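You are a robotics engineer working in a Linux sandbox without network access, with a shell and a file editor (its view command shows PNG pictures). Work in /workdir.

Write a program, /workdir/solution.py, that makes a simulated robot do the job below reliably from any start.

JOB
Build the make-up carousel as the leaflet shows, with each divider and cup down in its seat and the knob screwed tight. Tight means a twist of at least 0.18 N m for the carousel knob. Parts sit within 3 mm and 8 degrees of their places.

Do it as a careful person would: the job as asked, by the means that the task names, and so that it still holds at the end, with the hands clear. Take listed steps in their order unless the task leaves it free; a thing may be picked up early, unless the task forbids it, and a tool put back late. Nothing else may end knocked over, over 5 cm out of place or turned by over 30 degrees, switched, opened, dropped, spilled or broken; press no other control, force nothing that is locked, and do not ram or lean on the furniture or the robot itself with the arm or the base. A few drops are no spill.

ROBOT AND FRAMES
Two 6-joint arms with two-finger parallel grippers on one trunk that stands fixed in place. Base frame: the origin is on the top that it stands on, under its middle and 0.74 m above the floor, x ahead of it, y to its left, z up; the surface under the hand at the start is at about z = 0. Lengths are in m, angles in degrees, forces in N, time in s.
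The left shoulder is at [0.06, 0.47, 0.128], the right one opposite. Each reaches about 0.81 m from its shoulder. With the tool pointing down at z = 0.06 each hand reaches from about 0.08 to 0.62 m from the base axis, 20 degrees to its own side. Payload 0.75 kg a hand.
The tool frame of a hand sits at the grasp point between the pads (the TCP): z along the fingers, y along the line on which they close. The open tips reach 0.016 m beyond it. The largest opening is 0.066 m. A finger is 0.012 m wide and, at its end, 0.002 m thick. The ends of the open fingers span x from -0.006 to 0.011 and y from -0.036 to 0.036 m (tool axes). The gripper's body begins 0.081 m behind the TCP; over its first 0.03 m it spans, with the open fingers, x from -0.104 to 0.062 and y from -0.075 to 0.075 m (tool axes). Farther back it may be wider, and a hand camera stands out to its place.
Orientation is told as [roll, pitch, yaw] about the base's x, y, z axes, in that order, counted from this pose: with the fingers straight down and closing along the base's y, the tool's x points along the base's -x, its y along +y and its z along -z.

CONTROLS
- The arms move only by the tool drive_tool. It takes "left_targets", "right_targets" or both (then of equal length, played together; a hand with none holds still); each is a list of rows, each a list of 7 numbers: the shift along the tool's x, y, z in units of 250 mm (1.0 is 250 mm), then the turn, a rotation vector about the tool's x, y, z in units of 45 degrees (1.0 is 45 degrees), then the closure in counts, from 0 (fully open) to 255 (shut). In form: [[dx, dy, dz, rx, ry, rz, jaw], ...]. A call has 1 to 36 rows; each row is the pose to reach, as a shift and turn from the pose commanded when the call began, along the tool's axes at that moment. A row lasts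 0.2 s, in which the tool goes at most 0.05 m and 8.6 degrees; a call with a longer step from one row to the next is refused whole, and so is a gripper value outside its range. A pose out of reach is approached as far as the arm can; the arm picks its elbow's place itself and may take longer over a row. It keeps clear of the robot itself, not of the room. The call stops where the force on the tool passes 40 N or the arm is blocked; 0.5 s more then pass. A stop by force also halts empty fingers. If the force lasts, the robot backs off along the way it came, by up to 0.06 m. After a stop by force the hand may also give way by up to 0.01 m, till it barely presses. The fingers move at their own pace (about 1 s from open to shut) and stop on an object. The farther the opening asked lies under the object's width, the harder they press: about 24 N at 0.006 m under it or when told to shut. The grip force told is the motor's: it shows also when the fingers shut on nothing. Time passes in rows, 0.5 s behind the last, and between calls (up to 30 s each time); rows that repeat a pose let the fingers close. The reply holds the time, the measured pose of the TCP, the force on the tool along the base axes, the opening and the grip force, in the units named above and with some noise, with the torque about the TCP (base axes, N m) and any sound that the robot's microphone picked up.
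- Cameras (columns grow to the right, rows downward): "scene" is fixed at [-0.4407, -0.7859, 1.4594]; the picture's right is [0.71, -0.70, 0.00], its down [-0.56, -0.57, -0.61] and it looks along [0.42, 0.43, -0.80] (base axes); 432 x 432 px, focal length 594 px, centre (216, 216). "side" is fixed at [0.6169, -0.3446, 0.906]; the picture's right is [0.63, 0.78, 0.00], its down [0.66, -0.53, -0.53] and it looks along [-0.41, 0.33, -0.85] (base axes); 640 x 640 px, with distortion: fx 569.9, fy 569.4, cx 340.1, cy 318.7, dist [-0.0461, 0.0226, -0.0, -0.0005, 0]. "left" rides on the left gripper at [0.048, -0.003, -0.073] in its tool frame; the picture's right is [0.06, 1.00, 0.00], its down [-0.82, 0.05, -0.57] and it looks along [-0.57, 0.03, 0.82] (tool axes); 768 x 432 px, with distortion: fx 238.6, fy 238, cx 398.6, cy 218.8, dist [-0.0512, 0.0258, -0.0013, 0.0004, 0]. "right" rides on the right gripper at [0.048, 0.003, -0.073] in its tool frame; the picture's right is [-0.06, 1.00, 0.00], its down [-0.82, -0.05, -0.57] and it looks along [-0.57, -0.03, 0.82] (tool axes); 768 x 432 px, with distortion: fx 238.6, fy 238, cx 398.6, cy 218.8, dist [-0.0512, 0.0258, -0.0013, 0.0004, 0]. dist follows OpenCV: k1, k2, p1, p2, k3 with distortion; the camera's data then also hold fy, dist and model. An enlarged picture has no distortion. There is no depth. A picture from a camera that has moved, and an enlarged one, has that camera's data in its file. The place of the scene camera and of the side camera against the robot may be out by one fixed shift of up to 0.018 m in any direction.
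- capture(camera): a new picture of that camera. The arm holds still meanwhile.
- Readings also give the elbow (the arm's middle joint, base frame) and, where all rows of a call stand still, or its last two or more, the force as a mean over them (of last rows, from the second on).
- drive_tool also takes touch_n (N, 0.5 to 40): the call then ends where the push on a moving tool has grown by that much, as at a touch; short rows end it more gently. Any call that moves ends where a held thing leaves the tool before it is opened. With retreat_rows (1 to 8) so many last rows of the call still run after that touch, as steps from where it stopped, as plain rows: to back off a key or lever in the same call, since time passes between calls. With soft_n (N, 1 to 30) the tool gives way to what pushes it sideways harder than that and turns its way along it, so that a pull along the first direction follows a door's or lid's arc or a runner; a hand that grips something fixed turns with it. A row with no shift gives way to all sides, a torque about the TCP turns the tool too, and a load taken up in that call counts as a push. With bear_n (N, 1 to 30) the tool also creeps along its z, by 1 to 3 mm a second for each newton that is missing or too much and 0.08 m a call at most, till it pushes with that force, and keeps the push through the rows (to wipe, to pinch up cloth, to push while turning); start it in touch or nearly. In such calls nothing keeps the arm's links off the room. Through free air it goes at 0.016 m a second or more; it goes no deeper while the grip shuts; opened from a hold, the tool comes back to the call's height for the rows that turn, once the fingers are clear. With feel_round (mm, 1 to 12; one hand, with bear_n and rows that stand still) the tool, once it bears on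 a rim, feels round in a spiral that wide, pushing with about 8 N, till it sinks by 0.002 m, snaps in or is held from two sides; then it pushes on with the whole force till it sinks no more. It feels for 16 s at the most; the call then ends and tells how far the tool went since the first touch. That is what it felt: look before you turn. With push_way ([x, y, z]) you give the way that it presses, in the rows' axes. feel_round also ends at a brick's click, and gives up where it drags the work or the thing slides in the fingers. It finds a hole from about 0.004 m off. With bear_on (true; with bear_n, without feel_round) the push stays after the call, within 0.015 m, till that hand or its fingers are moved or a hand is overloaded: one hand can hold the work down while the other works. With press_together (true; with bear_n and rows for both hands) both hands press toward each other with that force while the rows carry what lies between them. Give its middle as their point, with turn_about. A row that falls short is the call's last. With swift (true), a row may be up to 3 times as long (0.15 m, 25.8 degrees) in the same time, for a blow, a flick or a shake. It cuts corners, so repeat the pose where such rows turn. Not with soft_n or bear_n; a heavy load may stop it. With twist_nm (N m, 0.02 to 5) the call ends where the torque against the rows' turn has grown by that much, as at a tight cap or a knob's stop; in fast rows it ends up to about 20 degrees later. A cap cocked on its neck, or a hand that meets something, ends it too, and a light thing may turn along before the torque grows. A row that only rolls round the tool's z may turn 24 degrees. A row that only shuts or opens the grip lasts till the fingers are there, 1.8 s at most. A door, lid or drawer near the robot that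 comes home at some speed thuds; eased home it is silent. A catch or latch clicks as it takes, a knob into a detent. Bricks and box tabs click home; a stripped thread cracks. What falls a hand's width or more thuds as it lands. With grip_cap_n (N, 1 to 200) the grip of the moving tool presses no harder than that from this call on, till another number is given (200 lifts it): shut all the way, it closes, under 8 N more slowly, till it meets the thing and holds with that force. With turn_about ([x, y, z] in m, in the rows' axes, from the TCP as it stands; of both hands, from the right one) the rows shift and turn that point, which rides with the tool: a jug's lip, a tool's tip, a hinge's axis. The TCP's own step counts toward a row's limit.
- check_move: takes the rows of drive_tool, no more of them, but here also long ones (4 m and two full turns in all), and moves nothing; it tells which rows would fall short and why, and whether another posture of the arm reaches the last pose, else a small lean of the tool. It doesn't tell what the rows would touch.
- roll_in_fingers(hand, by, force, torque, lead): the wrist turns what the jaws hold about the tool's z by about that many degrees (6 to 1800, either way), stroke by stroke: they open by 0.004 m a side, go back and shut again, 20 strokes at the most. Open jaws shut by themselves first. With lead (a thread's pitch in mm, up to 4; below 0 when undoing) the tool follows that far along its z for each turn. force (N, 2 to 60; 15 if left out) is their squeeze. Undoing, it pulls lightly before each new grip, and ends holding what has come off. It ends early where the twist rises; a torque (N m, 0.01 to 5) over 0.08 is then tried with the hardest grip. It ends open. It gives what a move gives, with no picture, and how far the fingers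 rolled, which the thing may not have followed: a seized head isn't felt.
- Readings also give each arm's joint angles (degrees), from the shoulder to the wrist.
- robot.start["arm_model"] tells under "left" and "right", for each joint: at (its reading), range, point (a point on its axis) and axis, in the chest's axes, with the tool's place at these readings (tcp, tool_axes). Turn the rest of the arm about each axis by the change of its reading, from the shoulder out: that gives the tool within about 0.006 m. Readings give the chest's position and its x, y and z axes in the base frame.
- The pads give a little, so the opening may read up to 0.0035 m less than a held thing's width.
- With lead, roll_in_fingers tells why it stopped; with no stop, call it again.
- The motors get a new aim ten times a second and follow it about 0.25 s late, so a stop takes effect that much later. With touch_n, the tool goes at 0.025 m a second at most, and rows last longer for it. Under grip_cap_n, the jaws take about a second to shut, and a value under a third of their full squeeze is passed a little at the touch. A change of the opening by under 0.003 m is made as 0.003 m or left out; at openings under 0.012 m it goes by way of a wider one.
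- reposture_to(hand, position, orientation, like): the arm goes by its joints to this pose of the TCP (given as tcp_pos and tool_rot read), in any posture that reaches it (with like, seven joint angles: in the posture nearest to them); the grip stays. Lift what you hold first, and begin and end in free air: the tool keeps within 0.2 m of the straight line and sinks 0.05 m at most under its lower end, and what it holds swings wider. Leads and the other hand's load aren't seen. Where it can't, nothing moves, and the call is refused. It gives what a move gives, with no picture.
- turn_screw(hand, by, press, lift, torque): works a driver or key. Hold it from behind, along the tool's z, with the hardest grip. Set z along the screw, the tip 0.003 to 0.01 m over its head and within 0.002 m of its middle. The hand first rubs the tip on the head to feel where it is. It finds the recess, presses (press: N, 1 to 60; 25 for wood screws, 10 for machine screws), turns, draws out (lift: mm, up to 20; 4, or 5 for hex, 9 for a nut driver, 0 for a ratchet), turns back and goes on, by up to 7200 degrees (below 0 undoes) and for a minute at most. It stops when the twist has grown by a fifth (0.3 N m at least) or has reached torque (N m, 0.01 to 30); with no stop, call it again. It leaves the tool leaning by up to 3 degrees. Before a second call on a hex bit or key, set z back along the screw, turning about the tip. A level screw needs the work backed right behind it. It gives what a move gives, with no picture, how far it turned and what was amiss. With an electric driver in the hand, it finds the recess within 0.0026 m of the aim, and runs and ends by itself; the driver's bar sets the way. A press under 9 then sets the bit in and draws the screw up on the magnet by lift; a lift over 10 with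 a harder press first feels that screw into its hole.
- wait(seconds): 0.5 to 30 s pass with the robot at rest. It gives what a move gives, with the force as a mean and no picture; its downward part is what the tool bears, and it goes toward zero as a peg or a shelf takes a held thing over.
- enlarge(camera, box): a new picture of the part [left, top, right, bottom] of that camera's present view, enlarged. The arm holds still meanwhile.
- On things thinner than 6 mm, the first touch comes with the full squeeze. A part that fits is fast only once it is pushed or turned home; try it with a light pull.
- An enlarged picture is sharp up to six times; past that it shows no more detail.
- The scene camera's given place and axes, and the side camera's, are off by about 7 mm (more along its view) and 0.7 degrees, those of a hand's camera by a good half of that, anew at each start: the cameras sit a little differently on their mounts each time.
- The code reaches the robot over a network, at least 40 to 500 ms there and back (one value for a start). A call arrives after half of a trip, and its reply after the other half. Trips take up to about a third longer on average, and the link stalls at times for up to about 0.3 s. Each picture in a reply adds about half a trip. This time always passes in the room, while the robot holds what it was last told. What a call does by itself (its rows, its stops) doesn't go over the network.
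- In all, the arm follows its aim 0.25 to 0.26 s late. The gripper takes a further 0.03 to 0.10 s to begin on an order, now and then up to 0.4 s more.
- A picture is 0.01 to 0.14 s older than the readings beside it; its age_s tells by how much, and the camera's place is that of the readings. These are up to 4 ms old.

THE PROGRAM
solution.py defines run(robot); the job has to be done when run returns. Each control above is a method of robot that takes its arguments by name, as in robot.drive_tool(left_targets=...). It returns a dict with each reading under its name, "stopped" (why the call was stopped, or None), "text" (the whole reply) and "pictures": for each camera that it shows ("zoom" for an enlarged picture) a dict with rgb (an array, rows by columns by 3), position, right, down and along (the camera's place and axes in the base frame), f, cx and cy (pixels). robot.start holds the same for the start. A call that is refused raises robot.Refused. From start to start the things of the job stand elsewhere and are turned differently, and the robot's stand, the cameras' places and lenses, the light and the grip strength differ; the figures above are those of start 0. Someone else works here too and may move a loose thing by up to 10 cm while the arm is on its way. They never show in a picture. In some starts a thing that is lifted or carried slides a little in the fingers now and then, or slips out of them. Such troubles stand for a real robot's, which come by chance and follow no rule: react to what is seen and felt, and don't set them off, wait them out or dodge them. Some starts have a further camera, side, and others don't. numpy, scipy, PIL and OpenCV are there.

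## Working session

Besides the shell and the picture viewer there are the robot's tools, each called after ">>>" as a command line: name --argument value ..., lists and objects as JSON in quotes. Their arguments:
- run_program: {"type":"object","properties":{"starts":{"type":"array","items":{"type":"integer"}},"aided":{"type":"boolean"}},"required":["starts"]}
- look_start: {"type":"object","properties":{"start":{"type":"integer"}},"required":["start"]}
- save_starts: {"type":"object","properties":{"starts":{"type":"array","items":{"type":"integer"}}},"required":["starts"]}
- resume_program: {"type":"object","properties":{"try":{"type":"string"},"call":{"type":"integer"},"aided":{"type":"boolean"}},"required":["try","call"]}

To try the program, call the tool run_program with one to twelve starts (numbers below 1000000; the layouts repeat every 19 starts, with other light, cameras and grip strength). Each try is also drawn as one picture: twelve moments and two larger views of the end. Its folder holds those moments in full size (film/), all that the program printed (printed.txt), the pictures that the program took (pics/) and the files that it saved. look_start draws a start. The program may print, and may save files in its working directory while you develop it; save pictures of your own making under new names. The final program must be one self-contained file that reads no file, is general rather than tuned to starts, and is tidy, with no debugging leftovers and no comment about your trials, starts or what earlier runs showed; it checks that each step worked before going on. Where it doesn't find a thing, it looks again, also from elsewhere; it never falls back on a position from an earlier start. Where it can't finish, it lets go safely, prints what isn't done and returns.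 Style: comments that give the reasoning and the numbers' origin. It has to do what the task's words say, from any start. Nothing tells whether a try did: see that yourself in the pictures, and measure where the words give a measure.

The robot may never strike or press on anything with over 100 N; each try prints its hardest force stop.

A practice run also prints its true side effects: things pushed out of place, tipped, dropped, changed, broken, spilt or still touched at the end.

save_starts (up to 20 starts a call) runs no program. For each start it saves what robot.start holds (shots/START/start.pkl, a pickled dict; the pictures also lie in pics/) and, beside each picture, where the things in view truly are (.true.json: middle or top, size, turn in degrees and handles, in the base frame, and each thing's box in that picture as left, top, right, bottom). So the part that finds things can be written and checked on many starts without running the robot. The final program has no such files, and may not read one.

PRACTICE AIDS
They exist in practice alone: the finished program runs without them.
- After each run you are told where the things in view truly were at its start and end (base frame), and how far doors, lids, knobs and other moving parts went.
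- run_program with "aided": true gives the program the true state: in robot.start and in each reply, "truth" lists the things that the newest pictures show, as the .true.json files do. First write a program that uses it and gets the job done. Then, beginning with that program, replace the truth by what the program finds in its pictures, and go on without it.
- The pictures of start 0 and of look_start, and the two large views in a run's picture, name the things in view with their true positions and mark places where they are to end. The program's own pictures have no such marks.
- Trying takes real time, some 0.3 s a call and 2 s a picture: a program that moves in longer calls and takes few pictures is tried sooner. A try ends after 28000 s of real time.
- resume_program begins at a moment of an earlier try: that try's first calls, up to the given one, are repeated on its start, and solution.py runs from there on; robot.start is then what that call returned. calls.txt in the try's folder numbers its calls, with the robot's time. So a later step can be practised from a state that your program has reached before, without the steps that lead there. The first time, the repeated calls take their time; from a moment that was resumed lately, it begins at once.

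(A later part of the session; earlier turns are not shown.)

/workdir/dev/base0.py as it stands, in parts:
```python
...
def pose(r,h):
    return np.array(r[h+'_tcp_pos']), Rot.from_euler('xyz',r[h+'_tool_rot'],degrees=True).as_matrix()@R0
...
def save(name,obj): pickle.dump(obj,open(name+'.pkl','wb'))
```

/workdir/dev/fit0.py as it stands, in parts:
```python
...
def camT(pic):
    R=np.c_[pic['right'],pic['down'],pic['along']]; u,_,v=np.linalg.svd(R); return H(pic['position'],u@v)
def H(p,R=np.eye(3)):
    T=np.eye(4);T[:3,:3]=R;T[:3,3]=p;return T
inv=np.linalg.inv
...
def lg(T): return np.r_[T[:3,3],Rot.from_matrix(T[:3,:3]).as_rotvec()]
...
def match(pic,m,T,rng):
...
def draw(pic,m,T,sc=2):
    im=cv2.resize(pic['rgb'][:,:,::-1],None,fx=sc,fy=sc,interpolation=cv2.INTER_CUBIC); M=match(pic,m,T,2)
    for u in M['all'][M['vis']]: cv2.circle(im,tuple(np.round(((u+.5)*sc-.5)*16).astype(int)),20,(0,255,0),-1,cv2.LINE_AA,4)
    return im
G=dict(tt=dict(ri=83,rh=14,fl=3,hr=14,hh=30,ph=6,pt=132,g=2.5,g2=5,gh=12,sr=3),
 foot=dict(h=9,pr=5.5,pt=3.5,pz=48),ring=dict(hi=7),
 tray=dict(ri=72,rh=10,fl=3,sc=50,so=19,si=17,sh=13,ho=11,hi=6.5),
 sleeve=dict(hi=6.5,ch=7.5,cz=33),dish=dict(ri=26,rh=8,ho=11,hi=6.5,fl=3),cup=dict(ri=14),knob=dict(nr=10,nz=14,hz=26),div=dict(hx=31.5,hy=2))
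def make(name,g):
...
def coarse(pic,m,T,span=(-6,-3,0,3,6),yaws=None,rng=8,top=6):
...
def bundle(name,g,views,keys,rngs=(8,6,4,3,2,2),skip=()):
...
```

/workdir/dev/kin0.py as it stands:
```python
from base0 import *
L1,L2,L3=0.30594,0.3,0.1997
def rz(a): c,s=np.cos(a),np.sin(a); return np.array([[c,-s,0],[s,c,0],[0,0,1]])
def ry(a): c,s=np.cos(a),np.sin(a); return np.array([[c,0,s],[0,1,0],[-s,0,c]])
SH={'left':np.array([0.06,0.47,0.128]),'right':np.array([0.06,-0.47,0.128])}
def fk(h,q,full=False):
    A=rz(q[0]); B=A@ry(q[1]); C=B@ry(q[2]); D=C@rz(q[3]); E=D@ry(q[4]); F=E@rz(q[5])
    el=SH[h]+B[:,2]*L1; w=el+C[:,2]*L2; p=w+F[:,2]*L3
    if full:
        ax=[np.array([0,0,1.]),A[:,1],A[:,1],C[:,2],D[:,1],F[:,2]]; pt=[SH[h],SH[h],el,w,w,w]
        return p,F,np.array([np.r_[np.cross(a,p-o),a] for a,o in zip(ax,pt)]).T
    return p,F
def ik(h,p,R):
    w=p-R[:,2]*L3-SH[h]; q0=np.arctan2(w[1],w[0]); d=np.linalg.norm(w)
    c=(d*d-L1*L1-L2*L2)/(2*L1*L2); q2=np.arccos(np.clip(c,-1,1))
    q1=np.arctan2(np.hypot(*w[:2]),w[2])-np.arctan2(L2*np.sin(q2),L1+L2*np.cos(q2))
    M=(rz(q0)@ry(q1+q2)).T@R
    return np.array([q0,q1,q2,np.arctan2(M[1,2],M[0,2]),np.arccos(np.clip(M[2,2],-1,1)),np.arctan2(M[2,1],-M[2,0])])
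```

>>> run_program --starts '[2,6,9]' --aided true

```text
start 2: the program ran to its end; ended at 421 s after 200 calls; force stops 0; side effects: none; picture: runs/007_start2/film.png
truly, at the start (base frame, m): carousel foot middle [0.252, 0.037, 0.026], turned -83.0 degrees; glide ring middle [0.192, 0.165, 0.011], turned -90.0 degrees; turntable tray middle [0.347, 0.265, 0.079], turned -90.0 degrees; carousel divider middle [0.192, 0.375, 0.035], turned 0.0 degrees; carousel divider middle [0.192, 0.325, 0.035], turned 0.0 degrees; carousel divider middle [0.192, 0.275, 0.035], turned 0.0 degrees; carousel divider middle [0.192, 0.225, 0.035], turned 0.0 degrees; carousel sleeve middle [0.194, -0.071, 0.023], turned 76.0 degrees; cup tray middle [0.358, -0.257, 0.016], turned -90.0 degrees; brush cup middle [0.206, -0.117, 0.029], turned -172.0 degrees; brush cup middle [0.218, -0.177, 0.029], turned 13.0 degrees; brush cup middle [0.18, -0.239, 0.029], turned -90.0 degrees; brush cup middle [0.085, -0.304, 0.023], turned -105.0 degrees; carousel sleeve middle [0.236, -0.264, 0.023], turned -77.0 degrees; ring dish middle [0.408, -0.023, 0.008], turned -5.0 degrees; carousel knob middle [0.406, -0.148, 0.022], turned -32.0 degrees
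truly, at the end (base frame, m): carousel foot middle [0.252, 0.037, 0.026], turned -83.0 degrees; glide ring middle [0.192, 0.165, 0.011], turned -90.0 degrees; turntable tray middle [0.347, 0.265, 0.079], turned -90.0 degrees; carousel divider middle [0.192, 0.375, 0.035], turned 0.0 degrees; carousel divider middle [0.192, 0.325, 0.035], turned 0.0 degrees; carousel divider middle [0.192, 0.275, 0.035], turned 0.0 degrees; carousel divider middle [0.192, 0.225, 0.035], turned 0.0 degrees; carousel sleeve middle [0.194, -0.071, 0.023], turned 76.0 degrees; cup tray middle [0.358, -0.257, 0.016], turned -90.0 degrees; brush cup middle [0.206, -0.117, 0.029], turned -172.0 degrees; brush cup middle [0.218, -0.177, 0.029], turned 13.0 degrees; brush cup middle [0.18, -0.239, 0.029], turned -90.0 degrees; brush cup middle [0.085, -0.304, 0.023], turned -105.0 degrees; carousel sleeve middle [0.236, -0.264, 0.023], turned -77.0 degrees; ring dish middle [0.408, -0.023, 0.008], turned -5.0 degrees; carousel knob middle [0.406, -0.148, 0.022], turned -32.0 degrees

start 6: the program ran to its end; ended at 418 s after 199 calls; force stops 0; side effects: none; picture: runs/007_start6/film.png
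truly, at the start (base frame, m): carousel foot middle [0.315, -0.017, 0.026], turned -92.0 degrees; glide ring middle [0.282, 0.094, 0.011], turned 179.0 degrees; turntable tray middle [0.397, 0.215, 0.079], turned -90.0 degrees; carousel divider middle [0.242, 0.325, 0.035], turned 0.0 degrees; carousel divider middle [0.242, 0.275, 0.035], turned 0.0 degrees; carousel divider middle [0.242, 0.225, 0.035], turned 0.0 degrees; carousel divider middle [0.242, 0.175, 0.035], turned 0.0 degrees; carousel sleeve middle [0.333, -0.185, 0.023], turned 89.0 degrees; cup tray middle [0.408, -0.307, 0.016], turned -90.0 degrees; brush cup middle [0.205, -0.137, 0.029], turned 35.0 degrees; brush cup middle [0.23, -0.221, 0.029], turned -90.0 degrees; brush cup middle [0.281, -0.281, 0.029], turned -17.0 degrees; brush cup middle [0.153, -0.281, 0.023], turned -21.0 degrees; carousel sleeve middle [0.224, -0.316, 0.023], turned 84.0 degrees; ring dish middle [0.44, -0.024, 0.008], turned -48.0 degrees; carousel knob middle [0.44, -0.094, 0.014], turned 38.0 degrees
truly, at the end (base frame, m): carousel foot middle [0.315, -0.017, 0.026], turned -92.0 degrees; glide ring middle [0.282, 0.094, 0.011], turned 179.0 degrees; turntable tray middle [0.397, 0.215, 0.079], turned -90.0 degrees; carousel divider middle [0.242, 0.325, 0.035], turned 0.0 degrees; carousel divider middle [0.242, 0.275, 0.035], turned 0.0 degrees; carousel divider middle [0.242, 0.225, 0.035], turned 0.0 degrees; carousel divider middle [0.242, 0.175, 0.035], turned 0.0 degrees; carousel sleeve middle [0.333, -0.185, 0.023], turned 89.0 degrees; cup tray middle [0.408, -0.307, 0.016], turned -90.0 degrees; brush cup middle [0.205, -0.137, 0.029], turned 35.0 degrees; brush cup middle [0.23, -0.221, 0.029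], turned -90.0 degrees; brush cup middle [0.281, -0.281, 0.029], turned -17.0 degrees; brush cup middle [0.153, -0.281, 0.023], turned -21.0 degrees; carousel sleeve middle [0.224, -0.316, 0.023], turned 84.0 degrees; ring dish middle [0.44, -0.024, 0.008], turned -48.0 degrees; carousel knob middle [0.44, -0.094, 0.014], turned 38.0 degrees

start 9: the program ran to its end; ended at 457 s after 199 calls; force stops 0; side effects: none; picture: runs/007_start9/film.png
truly, at the start (base frame, m): carousel foot middle [0.322, 0.03, 0.026], turned -90.0 degrees; glide ring middle [0.255, 0.142, 0.011], turned -98.0 degrees; turntable tray middle [0.377, 0.267, 0.079], turned -87.0 degrees; carousel divider middle [0.217, 0.369, 0.035], turned 3.0 degrees; carousel divider middle [0.219, 0.319, 0.035], turned 3.0 degrees; carousel divider middle [0.222, 0.269, 0.035], turned 3.0 degrees; carousel divider middle [0.225, 0.219, 0.035], turned 3.0 degrees; carousel sleeve middle [0.156, -0.186, 0.011], turned 85.0 degrees; cup tray middle [0.408, -0.257, 0.016], turned -90.0 degrees; brush cup middle [0.195, -0.074, 0.029], turned -46.0 degrees; brush cup middle [0.236, -0.176, 0.029], turned -128.0 degrees; brush cup middle [0.302, -0.253, 0.029], turned -95.0 degrees; brush cup middle [0.183, -0.347, 0.026], turned 49.0 degrees; carousel sleeve middle [0.326, -0.157, 0.023], turned -6.0 degrees; ring dish middle [0.445, 0.01, 0.008], turned 77.0 degrees; carousel knob middle [0.483, -0.087, 0.022], turned -2.0 degrees
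truly, at the end (base frame, m): carousel foot middle [0.322, 0.03, 0.026], turned -90.0 degrees; glide ring middle [0.255, 0.142, 0.011], turned -98.0 degrees; turntable tray middle [0.377, 0.267, 0.079], turned -87.0 degrees; carousel divider middle [0.217, 0.369, 0.035], turned 3.0 degrees; carousel divider middle [0.219, 0.319, 0.035], turned 3.0 degrees; carousel divider middle [0.222, 0.269, 0.035], turned 3.0 degrees; carousel divider middle [0.225, 0.219, 0.035], turned 3.0 degrees; carousel sleeve middle [0.156, -0.186, 0.011], turned 85.0 degrees; cup tray middle [0.408, -0.257, 0.016], turned -90.0 degrees; brush cup middle [0.195, -0.074, 0.029], turned -46.0 degrees; brush cup middle [0.236, -0.176, 0.029], turned -128.0 degrees; brush cup middle [0.302, -0.253, 0.029], turned -95.0 degrees; brush cup middle [0.183, -0.347, 0.026], turned 49.0 degrees; carousel sleeve middle [0.326, -0.157, 0.023], turned -6.0 degrees; ring dish middle [0.445, 0.01, 0.008], turned 77.0 degrees; carousel knob middle [0.483, -0.087, 0.022], turned -2.0 degrees
```

```bash
cd /workdir; ls -la runs/00[789]*/; cat runs/00[789]*/printed.txt
```

```text
runs/007_start2/:
total 47316
drwxr-xr-x  4 agent agent     4096 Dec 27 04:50 .
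drwxr-xr-x 10 agent agent     4096 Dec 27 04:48 ..
-rw-r--r--  1 agent agent     4293 Jan  1  1970 calls.txt
drwxr-xr-x  2 agent agent     4096 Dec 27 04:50 film
-rw-r--r--  1 agent agent  1133605 Jan  1  1970 film.png
drwxr-xr-x  2 agent agent     4096 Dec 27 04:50 pics
-rw-r--r--  1 agent agent 47286604 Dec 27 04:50 pics.pkl
-rw-r--r--  1 agent agent        0 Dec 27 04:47 printed.txt
-rw-r--r--  1 agent agent     2932 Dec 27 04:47 solution.py

runs/007_start6/:
total 47280
drwxr-xr-x  4 agent agent     4096 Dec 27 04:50 .
drwxr-xr-x 10 agent agent     4096 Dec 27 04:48 ..
-rw-r--r--  1 agent agent     4281 Jan  1  1970 calls.txt
drwxr-xr-x  2 agent agent     4096 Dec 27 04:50 film
-rw-r--r--  1 agent agent  1096589 Jan  1  1970 film.png
drwxr-xr-x  2 agent agent     4096 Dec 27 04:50 pics
-rw-r--r--  1 agent agent 47286604 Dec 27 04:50 pics.pkl
-rw-r--r--  1 agent agent        0 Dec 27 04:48 printed.txt
-rw-r--r--  1 agent agent     2932 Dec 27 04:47 solution.py

runs/007_start9/:
total 47412
drwxr-xr-x  4 agent agent     4096 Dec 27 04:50 .
drwxr-xr-x 10 agent agent     4096 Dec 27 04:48 ..
-rw-r--r--  1 agent agent     4288 Jan  1  1970 calls.txt
drwxr-xr-x  2 agent agent     4096 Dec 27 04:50 film
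-rw-r--r--  1 agent agent  1232863 Jan  1  1970 film.png
drwxr-xr-x  2 agent agent     4096 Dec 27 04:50 pics
-rw-r--r--  1 agent agent 47286604 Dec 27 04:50 pics.pkl
-rw-r--r--  1 agent agent        0 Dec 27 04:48 printed.txt
-rw-r--r--  1 agent agent     2932 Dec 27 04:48 solution.py
```

```bash
cd /workdir/dev; df -h /workdir | tail -1; cat > t4.py <<'E'
from fit0 import *
np.set_printoptions(precision=2,suppress=True,linewidth=200)
N={'turntable tray':'tt','carousel foot':'foot','cup tray':'tray','glide ring':'ring','carousel divider':'div','carousel sleeve':'sleeve','ring dish':'dish','carousel knob':'knob','brush cup':'cup'}
def TW(t): return H(np.array(t['centre'])*[1,1,0]+[0,0,t['foot_top_z'][0]],Rz(t['yaw']))
G['tt'].update(ri=82.7,rh=16,fl=4,hr=16,hh=30,ph=5.8,pt=134,g=2.4,g2=5.2,gh=14.3,sr=2.85,st=2,pc=4)
V={}
if __name__=='__main__':
  for s in(2,6,9):
    truth,pics=pickle.load(open(f'../runs/007_start{s}/pics.pkl','rb'))
    for i,(h,t,z,r) in enumerate(pics):
        n=N[t['name']]
        if n in('tt','foot','tray') and not(n=='tt' and i>=7):
            m=make(n,G[n]); sc,T=coarse(z,m,inv(camT(z))@TW(t),rng=14,span=(-4.5,-1.5,1.5,4.5),yaws=(-4,0,4),top=8)
            V[s,i]=T; M=match(z,m,T,2); print(s,i,n,round(sc/M['vis'].sum(),2),lg(inv(camT(z))@TW(t)@inv(T))*[1e3,1e3,1e3,57,57,57])
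            z.pop('feat')
  save('V',V)
E
time python3 t4.py
```

```text
/dev/vda        252G  1.9G   80G   3% /
2 0 tt 0.89 [-1.88 -1.21  4.4   0.25  3.19  0.56]
2 1 tt 0.95 [-2.16  2.8   0.73  3.71  6.66 -1.03]
2 2 tt 0.91 [ 0.56  6.64 -3.25  5.54  6.23 -2.91]
2 3 tt 0.9 [-6.72 -4.24  3.    4.82  0.53 -6.59]
2 4 tt 0.94 [-5.63 -4.91  0.33  4.12  1.7  -1.81]
2 5 tt 0.91 [-4.85  3.69  1.36  1.93  8.33 -0.88]
2 6 tt 0.96 [-8.52 -2.39  2.71 -3.46  8.31 -1.78]
2 18 foot 0.29 [ 19.89  -0.32  17.72  -2.93 -11.18   4.54]
2 19 foot 0.26 [ 0.85 -2.4  18.62 -2.74 -1.25  1.02]
2 20 foot 0.26 [ -4.65 -11.01  19.25  -5.04   4.01   0.36]
2 21 foot 0.28 [-24.07   7.01  27.66   0.35  34.99 -40.23]
2 22 foot 0.76 [-11.29   0.76  -3.48   3.39   4.28  -1.83]
2 23 foot 0.29 [ 1.45 16.88 20.11  8.63 -3.87 -0.16]
2 24 foot 0.79 [-21.12   7.44  -2.88   2.35   7.52  -9.83]
2 25 tray 0.71 [-1.04  3.67 -2.22 -0.13 -0.18 -3.8 ]
2 26 tray 0.67 [-3.56  2.82 -2.08  2.93  1.59 -2.39]
2 27 tray 0.62 [-3.74  1.47 -2.53  2.93  2.29 -1.23]
2 28 tray 0.61 [-0.86  0.24 -3.53  0.11  1.54 -3.62]
2 29 tray 0.68 [-0.1   3.05 -2.25 -1.06  0.93 -3.46]
2 30 tray 0.72 [-0.4   2.44 -2.67 -1.46  0.85 -3.35]
6 0 tt 0.95 [ 0.67 -1.45 -3.54  1.09 -0.97  0.94]
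6 1 tt 0.91 [ 0.75 -1.39 -2.06  0.6  -1.48  0.83]
6 2 tt 0.92 [ 1.1  -0.81 -0.35 -0.5  -0.08  1.91]
6 3 tt 0.95 [ 0.5  -1.45 -2.08 -0.11  0.14  1.76]
6 4 tt 0.93 [ 0.58 -1.36 -1.81  0.45 -1.51  0.74]
6 5 tt 0.95 [ 1.04 -1.31 -3.    0.11  0.11  1.65]
6 6 tt 0.95 [ 0.81 -1.09 -2.55  0.26  0.16  1.7 ]
6 18 foot 0.32 [15.08 -1.07 12.2   3.48 -7.57  5.42]
6 19 foot 0.2 [ 61.64  25.94  36.82   3.47 -39.92  38.8 ]
6 20 foot 0.74 [-14.96  11.37   5.11   4.06   8.89  -3.62]
6 21 foot 0.29 [ 47.43   9.13  26.12   4.11 -31.1   22.58]
6 22 foot 0.35 [  4.52 -11.49  -1.86  -0.22  -1.92   0.09]
6 23 foot 0.34 [ 60.92  10.47  38.38   1.89 -38.84  30.22]
6 24 foot 0.24 [-24.37   7.91  12.23   4.7   24.48 -28.47]
6 25 tray 0.59 [-4.81  2.57 -3.67  4.33 -5.51  6.06]
6 26 tray 0.66 [ 0.99  0.38 -5.04 -2.24 -4.72  7.21]
6 27 tray 0.58 [-2.72 -0.32 -5.33  3.08 -5.26  7.29]
6 28 tray 0.77 [ 0.6   2.72 -3.62  2.4  -2.77  8.02]
6 29 tray 0.69 [-0.87  2.68 -3.15  3.59 -4.06  7.47]
6 30 tray 0.74 [ 1.88  2.   -3.53 -0.77 -4.21  7.86]
9 0 tt 0.94 [-2.34  2.65 -2.07 -1.71  0.84 -1.57]
9 1 tt 0.92 [-2.33  2.06 -3.53  0.26  0.11 -2.09]
9 2 tt 0.9 [-1.58  1.21 -4.03  0.93  1.14 -1.41]
9 3 tt 0.83 [-1.34  2.64 -3.63 -1.13  2.05  0.15]
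9 4 tt 0.89 [-2.39  1.8  -1.89 -1.48  0.31 -1.77]
9 5 tt 0.91 [-2.68  2.01 -3.51  0.34  0.35 -2.03]
9 6 tt 0.87 [-0.79  2.87 -3.   -1.4   1.89 -0.28]
9 18 foot 0.28 [ 45.17  16.31  24.94   0.8  -38.65  36.3 ]
9 19 foot 0.27 [-68.04  10.55  40.84   3.47  36.04 -13.13]
9 20 foot 0.69 [ 9.41 21.92  8.62  3.9  -9.98  7.13]
9 21 foot 0.27 [ 0.5  19.11 20.39  8.79 -1.23 -0.95]
9 22 foot 0.25 [-28.95  10.93  12.2    5.54  18.68 -11.68]
9 23 foot 0.79 [-14.73  13.05  -0.92   0.83   7.17  -5.88]
9 24 foot 0.83 [  6.78  -0.16 -13.85  -0.45  -0.55   3.41]
9 25 tray 0.74 [  0.39   0.58 -10.46  -0.09   1.56   0.89]
9 26 tray 0.78 [ 2.67  0.23 -8.17 -2.1   0.32 -0.82]
9 27 tray 0.67 [ -0.38   1.47 -11.29  -1.74  -0.51  -0.35]
9 28 tray 0.63 [ -4.23  -0.12 -11.92   2.57   0.37  -0.1 ]
9 29 tray 0.84 [ 2.63 -0.67 -7.7  -2.01  1.22 -0.44]
9 30 tray 0.69 [ -1.56   1.95 -10.99  -1.79  -0.11  -0.28]
real	0m49.954s
user	0m49.256s
sys	0m0.441s
```

```bash
cd /workdir/dev; cat > t5.py <<'E'
from t4 import *
V=pickle.load(open('V.pkl','rb'))
P={s:pickle.load(open(f'../runs/007_start{s}/pics.pkl','rb')) for s in(2,6,9)}
for n in('tt','tray'):
    ks=[k for k in V if N[P[k[0]][1][k[1]][1]['name']]==n]
    g,Ts=bundle(n,G[n],[(P[s][1][i][2],V[s,i]) for s,i in ks],list(G[n]),rngs=(6,4,3,2,2))
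    G[n]=g
    for k,T in zip(ks,Ts): V[k]=T
    for s,i in ks: P[s][1][i][2].pop('feat')
save('V2',(V,G))
ims=[]
for s,i in((2,25),(6,28),(2,18),(2,22),(6,20),(9,24)):
    h,t,z,r=P[s][1][i]; n=N[t['name']]; ims.append(cv2.resize(draw(z,make(n,G[n]),V[s,i]),(960,540),interpolation=cv2.INTER_AREA))
cv2.imwrite('../pics/o.png',np.vstack([np.hstack(ims[i:i+2]) for i in(0,2,4)]))
E
time python3 t5.py
```

```text
tt {'ri': '82.71±0.01', 'rh': '15.72±0.04', 'fl': '3.56±0.05', 'hr': '15.92±0.01', 'hh': '29.76±0.04', 'ph': '5.86±0.01', 'pt': '133.45±0.07', 'g': '2.27±0.01', 'g2': '5.35±0.01', 'gh': '13.87±0.04', 'sr': '2.61±0.02', 'st': '1.90±0.02', 'pc': '5.11±0.04'} mad 0.17677277947707604
tray {'ri': '71.68±0.01', 'rh': '11.40±0.02', 'fl': '3.46±0.03', 'sc': '50.07±0.01', 'so': '19.12±0.01', 'si': '16.29±0.01', 'sh': '12.05±0.02', 'ho': '11.15±0.01', 'hi': '5.97±0.01'} mad 0.29607130986662145
real	0m5.598s
user	0m5.574s
sys	0m0.377s
```

View /workdir/pics/o.png

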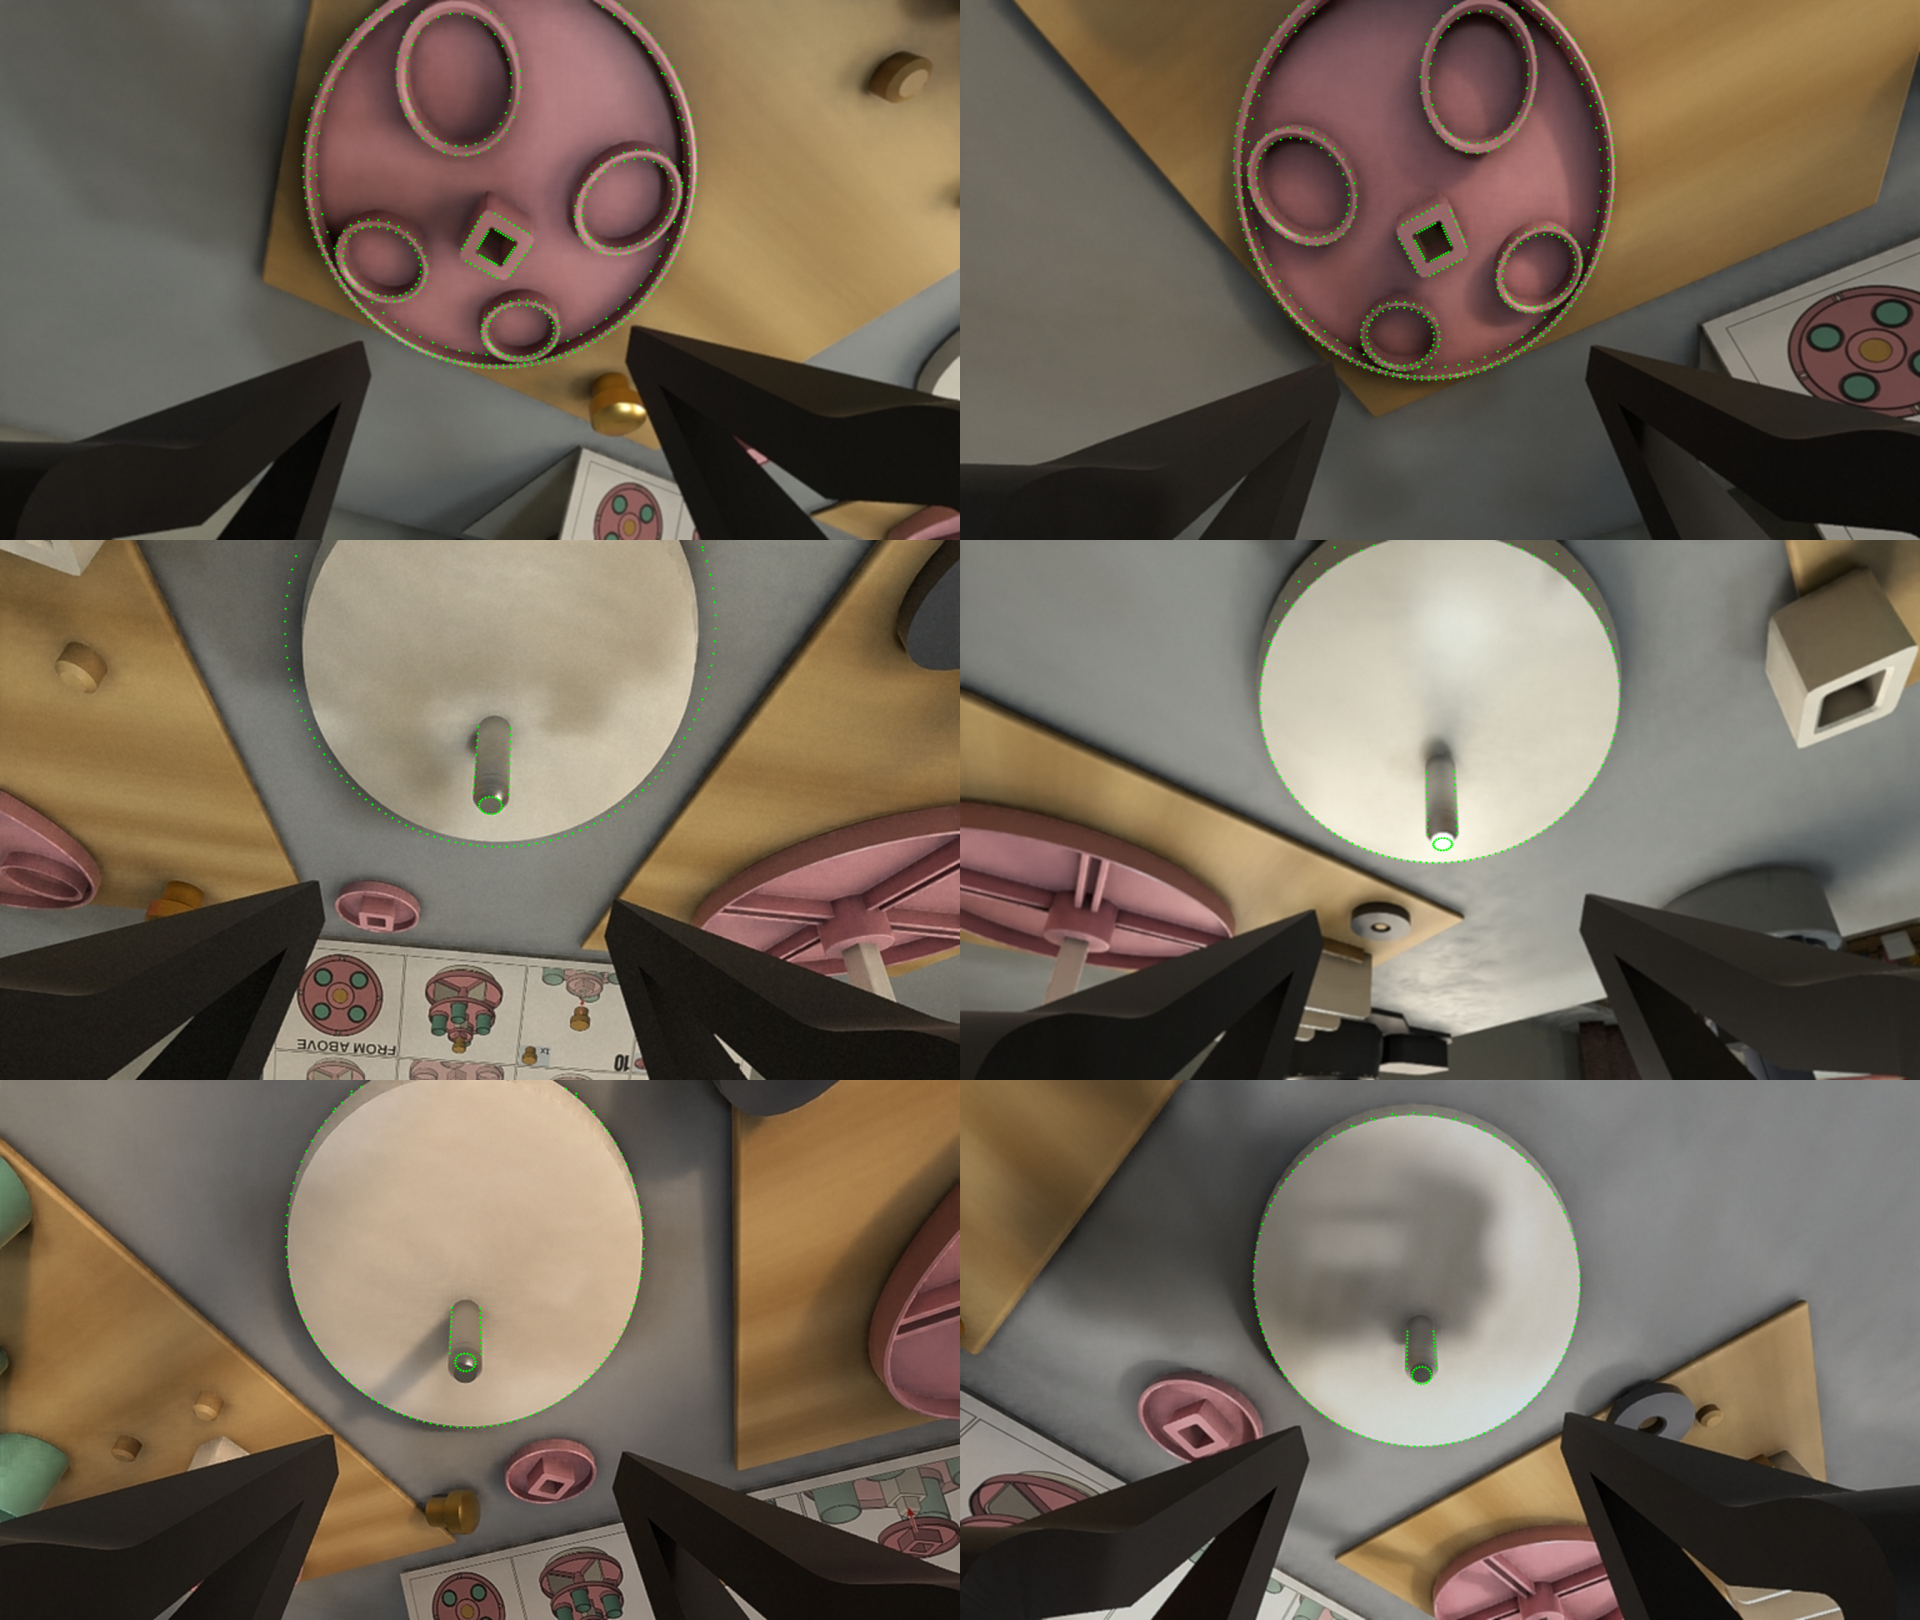

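```bash
cd /workdir/dev; cat > t6.py <<'E'
from t4 import *
V,G2=pickle.load(open('V2.pkl','rb'))
P={s:pickle.load(open(f'../runs/007_start{s}/pics.pkl','rb')) for s in(2,6,9)}
def grav(h,q):
    # lever arms of gravity about each joint, for masses at the elbow, wrist and hand
    p,R,J=fk(h,q,True); w=p-R[:,2]*L3; A=rz(q[0]); el=SH[h]+(A@ry(q[1]))[:,2]*L1; c=w+R[:,2]*0.08; u=A[:,0]
    t1=0.7*(el-SH[h])@u+0.5*(w-SH[h])@u+0.7*(c-SH[h])@u; t2=0.5*(w-el)@u+0.7*(c-el)@u
    return np.array([0,t1,t2,0.7*np.cross(c-w,[0,0,-1])@J[3:,3],0.7*np.cross(c-w,[0,0,-1])@J[3:,4],0])*9.81
for s in(2,6,9):
  for n,h in(('tt','left'),('tray','right')):
    ks=[k for k in V if k[0]==s and N[P[s][1][k[1]][1]['name']]==n]
    qs=[];Ms=[]
    for _,i in ks:
        _,t,z,r=P[s][1][i]; p,R=pose(r,h); qs.append(ik(h,p,R)); Ms.append(inv(H(p,R))@camT(z))
    M0=Ms[0]
    for flex in(0,1):
        def res(x,raw=False):
            out=[]
            for (k,q,Mi) in zip(ks,qs,Ms):
                Tc=H(*fk(h,q+x[:6]+flex*np.r_[0,x[15],x[16],x[17],x[17],0]*grav(h,q)))@Mi@ex(x[6:12])
                e=lg(inv(TW(t)@ex(np.r_[x[12:14],0,0,0,x[14]]))@Tc@V[k]); out.append(e*[1e3,1e3,1e3,57,57,57])
            if raw: return np.array(out)
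            return np.r_[(np.array(out)/[.3,.3,.3,.15,.15,.15]).ravel(),x[:6]/.05,x[6:9]/.003,x[9:12]/.008,x[12:14]/.0005,x[14]/.01,x[15:]/.01]
        x=least_squares(res,np.zeros(18),x_scale=.01).x
        print(s,h,flex,np.degrees(x[:6]),x[6:9]*1e3,np.degrees(x[9:12]),np.degrees(x[15:]),'rms',np.sqrt((res(x,1)**2).mean(0)))
    print(res(x,1)); print(np.degrees(qs).round(0))
E
time python3 t6.py
```

```text
2 left 0 [-1.97  0.46 -0.52  5.44  1.31 -7.17] [ 1.02 -1.74 -0.19] [0.11 0.78 0.32] [0. 0. 0.] rms [0.24 0.39 0.65 0.22 0.25 0.17]
2 left 1 [-2.1   1.37 -2.46  5.62  1.45 -7.05] [ 1.48 -2.31  0.84] [0.12 0.67 0.23] [-0.13  0.37 -0.54] rms [0.27 0.36 0.3  0.25 0.29 0.15]
[[ 0.22 -0.23  0.59 -0.32  0.21  0.31]
 [ 0.12  0.45 -0.44  0.03 -0.22 -0.08]
 [-0.03  0.2  -0.08  0.18 -0.4  -0.  ]
 [-0.46 -0.21  0.19  0.39 -0.17 -0.21]
 [ 0.27 -0.59 -0.05 -0.32  0.08  0.04]
 [-0.19  0.27 -0.21  0.01 -0.31 -0.06]
 [-0.32 -0.36 -0.08 -0.21 -0.43 -0.06]]
[[-40. -40. 144.   8.  31. -12.]
 [-32.   3.  93.  -6.  74.  34.]
 [-39.  12.  83.   6.  88.  57.]
 [  9.   7. 110. -49.  80. 118.]
 [ -7. -29. 137. -48.  45.  72.]
 [-36.  12.  83.  -1.  82.  12.]
 [-33.  13.  82.  -4.  89. -39.]]
2 right 0 [ 1.69  0.26 -0.37 -3.65  0.07  0.63] [-2.53  0.68 -4.65] [-0.13 -0.08  0.01] [0. 0. 0.] rms [0.08 0.08 0.27 0.09 0.09 0.05]
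2 right 1 [ 1.74  0.61 -1.2  -3.75  0.01  0.61] [-2.81  0.99 -4.74] [-0.14 -0.02  0.07] [-0.08  0.25 -0.18] rms [0.09 0.1  0.13 0.08 0.06 0.04]
[[ 0.16  0.05  0.08 -0.06  0.   -0.03]
 [ 0.   -0.18 -0.17  0.05  0.11 -0.02]
 [-0.06  0.05 -0.12  0.13  0.08  0.05]
 [ 0.08  0.03 -0.09 -0.08  0.07  0.05]
 [-0.05 -0.07  0.21 -0.01 -0.02 -0.04]
 [-0.11  0.12  0.06 -0.09 -0.01  0.01]]
[[  37.    5.  110.   -1.   50.    6.]
 [  21.    7.  110.   27.   54.  -76.]
 [  15.   14.  104.   29.   64. -102.]
 [  30.   -7.  129.   17.   27.  -27.]
 [  42.   -1.  119.  -14.   39.   32.]
 [  42.    3.  113.  -14.   45.   36.]]
6 left 0 [ 0.05  0.1  -0.21  0.43  0.95  1.33] [-0.75 -2.18 -2.23] [0.12 0.1  0.11] [0. 0. 0.] rms [0.25 0.08 0.17 0.09 0.11 0.06]
6 left 1 [0.05 0.56 0.37 0.43 0.97 1.39] [-0.84 -1.91 -2.24] [0.17 0.11 0.12] [-0.06 -0.22 -0.42] rms [0.2  0.07 0.17 0.07 0.1  0.04]
[[ 0.08 -0.06  0.12 -0.03 -0.18 -0.05]
 [-0.12  0.03 -0.04  0.05 -0.04  0.  ]
 [ 0.4   0.05 -0.03 -0.02 -0.01  0.09]
 [-0.15  0.09  0.24 -0.09 -0.1   0.02]
 [ 0.07 -0.06 -0.15  0.06 -0.13 -0.04]
 [-0.18 -0.1  -0.31 -0.14 -0.08 -0.02]
 [-0.18 -0.06  0.08 -0.06 -0.06 -0.01]]
[[-34.  22.  71.  -5.  85.  61.]
 [-10.   1. 110. -40.  59.  85.]
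 [-67.   8. 103.  38.  66. -93.]
 [-37.  23.  69.   0.  87. -69.]
 [ -5.   2. 113. -48.  60.  95.]
 [-34.  26.  64.  -6.  93. -55.]
 [-35.  26.  66.  -3.  91. -50.]]
6 right 0 [-1.13 -0.66  0.65  3.14 -1.05  5.41] [-2.63  0.2  -3.6 ] [ 0.29 -0.36 -0.02] [0. 0. 0.] rms [0.13 0.12 0.2  0.08 0.1  0.15]
6 right 1 [-1.16 -1.03  0.46  3.17 -1.05  5.21] [-2.71  0.18 -3.46] [ 0.2  -0.29  0.02] [0.07 0.08 0.56] rms [0.06 0.17 0.11 0.06 0.06 0.1 ]
[[-0.05  0.   -0.2   0.01 -0.12  0.12]
 [-0.07  0.21  0.11  0.04 -0.05 -0.11]
 [ 0.05  0.22 -0.07  0.12 -0.04  0.15]
 [ 0.06 -0.08  0.09 -0.05  0.05 -0.05]
 [ 0.06 -0.    0.04 -0.01  0.02  0.01]
 [-0.08 -0.28  0.06 -0.07 -0.04 -0.11]]
[[ 57.  14. 114. -58.  62. 119.]
 [ 11.   7. 111.  24.  50. -65.]
 [ 50.   7. 119. -51.  50. 101.]
 [ 28.  15.  95.  -8.  61.  45.]
 [ 39.  11. 104. -26.  57.  78.]
 [ 21.   4. 111.  11.  42. -25.]]
9 left 0 [ 0.31 -0.11  0.05 -1.23 -0.64 -0.79] [-0.41  1.76 -2.33] [-0.34  0.03  0.01] [0. 0. 0.] rms [0.17 0.11 0.16 0.07 0.07 0.06]
9 left 1 [ 0.34 -0.46  0.1  -1.26 -0.61 -0.8 ] [-0.58  1.64 -2.26] [-0.39  0.04  0.03] [ 0.07 -0.01  0.23] rms [0.15 0.15 0.09 0.07 0.05 0.05]
[[-0.22 -0.25 -0.02 -0.03  0.05 -0.01]
 [ 0.08  0.16  0.11  0.05  0.07 -0.06]
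 [-0.13  0.12 -0.05  0.02  0.05 -0.01]
 [ 0.28  0.11 -0.14 -0.15  0.07  0.07]
 [ 0.11 -0.09  0.11 -0.08  0.   -0.02]
 [ 0.05 -0.04  0.08  0.07  0.03 -0.04]
 [-0.04  0.17  0.03  0.01  0.08  0.06]]
[[ -25.    4.   94.  -11.   70.   43.]
 [ -39.    7.   89.    8.   77.  -52.]
 [ -70.    1.  112.   47.   70. -104.]
 [  10.   23.   97.  -46.   86.  126.]
 [ -32.   15.   81.   -1.   83.   26.]
 [ -43.    5.   95.   15.   71.  -58.]
 [   5.    9.  104.  -44.   78.  112.]]
9 right 0 [-0.84 -0.51  0.51  2.82 -0.93 -2.88] [ 2.27  0.13 -9.25] [ 0.03 -0.14 -0.24] [0. 0. 0.] rms [0.16 0.27 0.48 0.06 0.04 0.07]
9 right 1 [-0.8  -1.35  0.55  2.8  -0.99 -2.73] [ 2.24 -0.04 -9.48] [-0.01 -0.21 -0.28] [0.14 0.06 0.19] rms [0.09 0.27 0.07 0.07 0.03 0.08]
[[ 0.02 -0.34  0.14 -0.07 -0.01 -0.01]
 [-0.03  0.26 -0.04 -0.04 -0.03 -0.01]
 [ 0.05 -0.13 -0.    0.1   0.03 -0.08]
 [ 0.1   0.33 -0.1  -0.03  0.05  0.14]
 [-0.09  0.26 -0.03 -0.09  0.03  0.04]
 [-0.15 -0.22  0.02  0.06  0.02 -0.09]]
[[ 33.  12. 102.  -2.  49.   8.]
 [ 27.  21.  88.  10.  67. -68.]
 [ 19.   5. 116.  36.  36. -63.]
 [ 54.  13. 109. -44.  53.  98.]
 [ 32.  24.  84.  -0.  72. -53.]
 [ 17.   9. 110.  34.  46. -72.]]
real	0m4.682s
user	0m4.713s
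sys	0m0.118s
```

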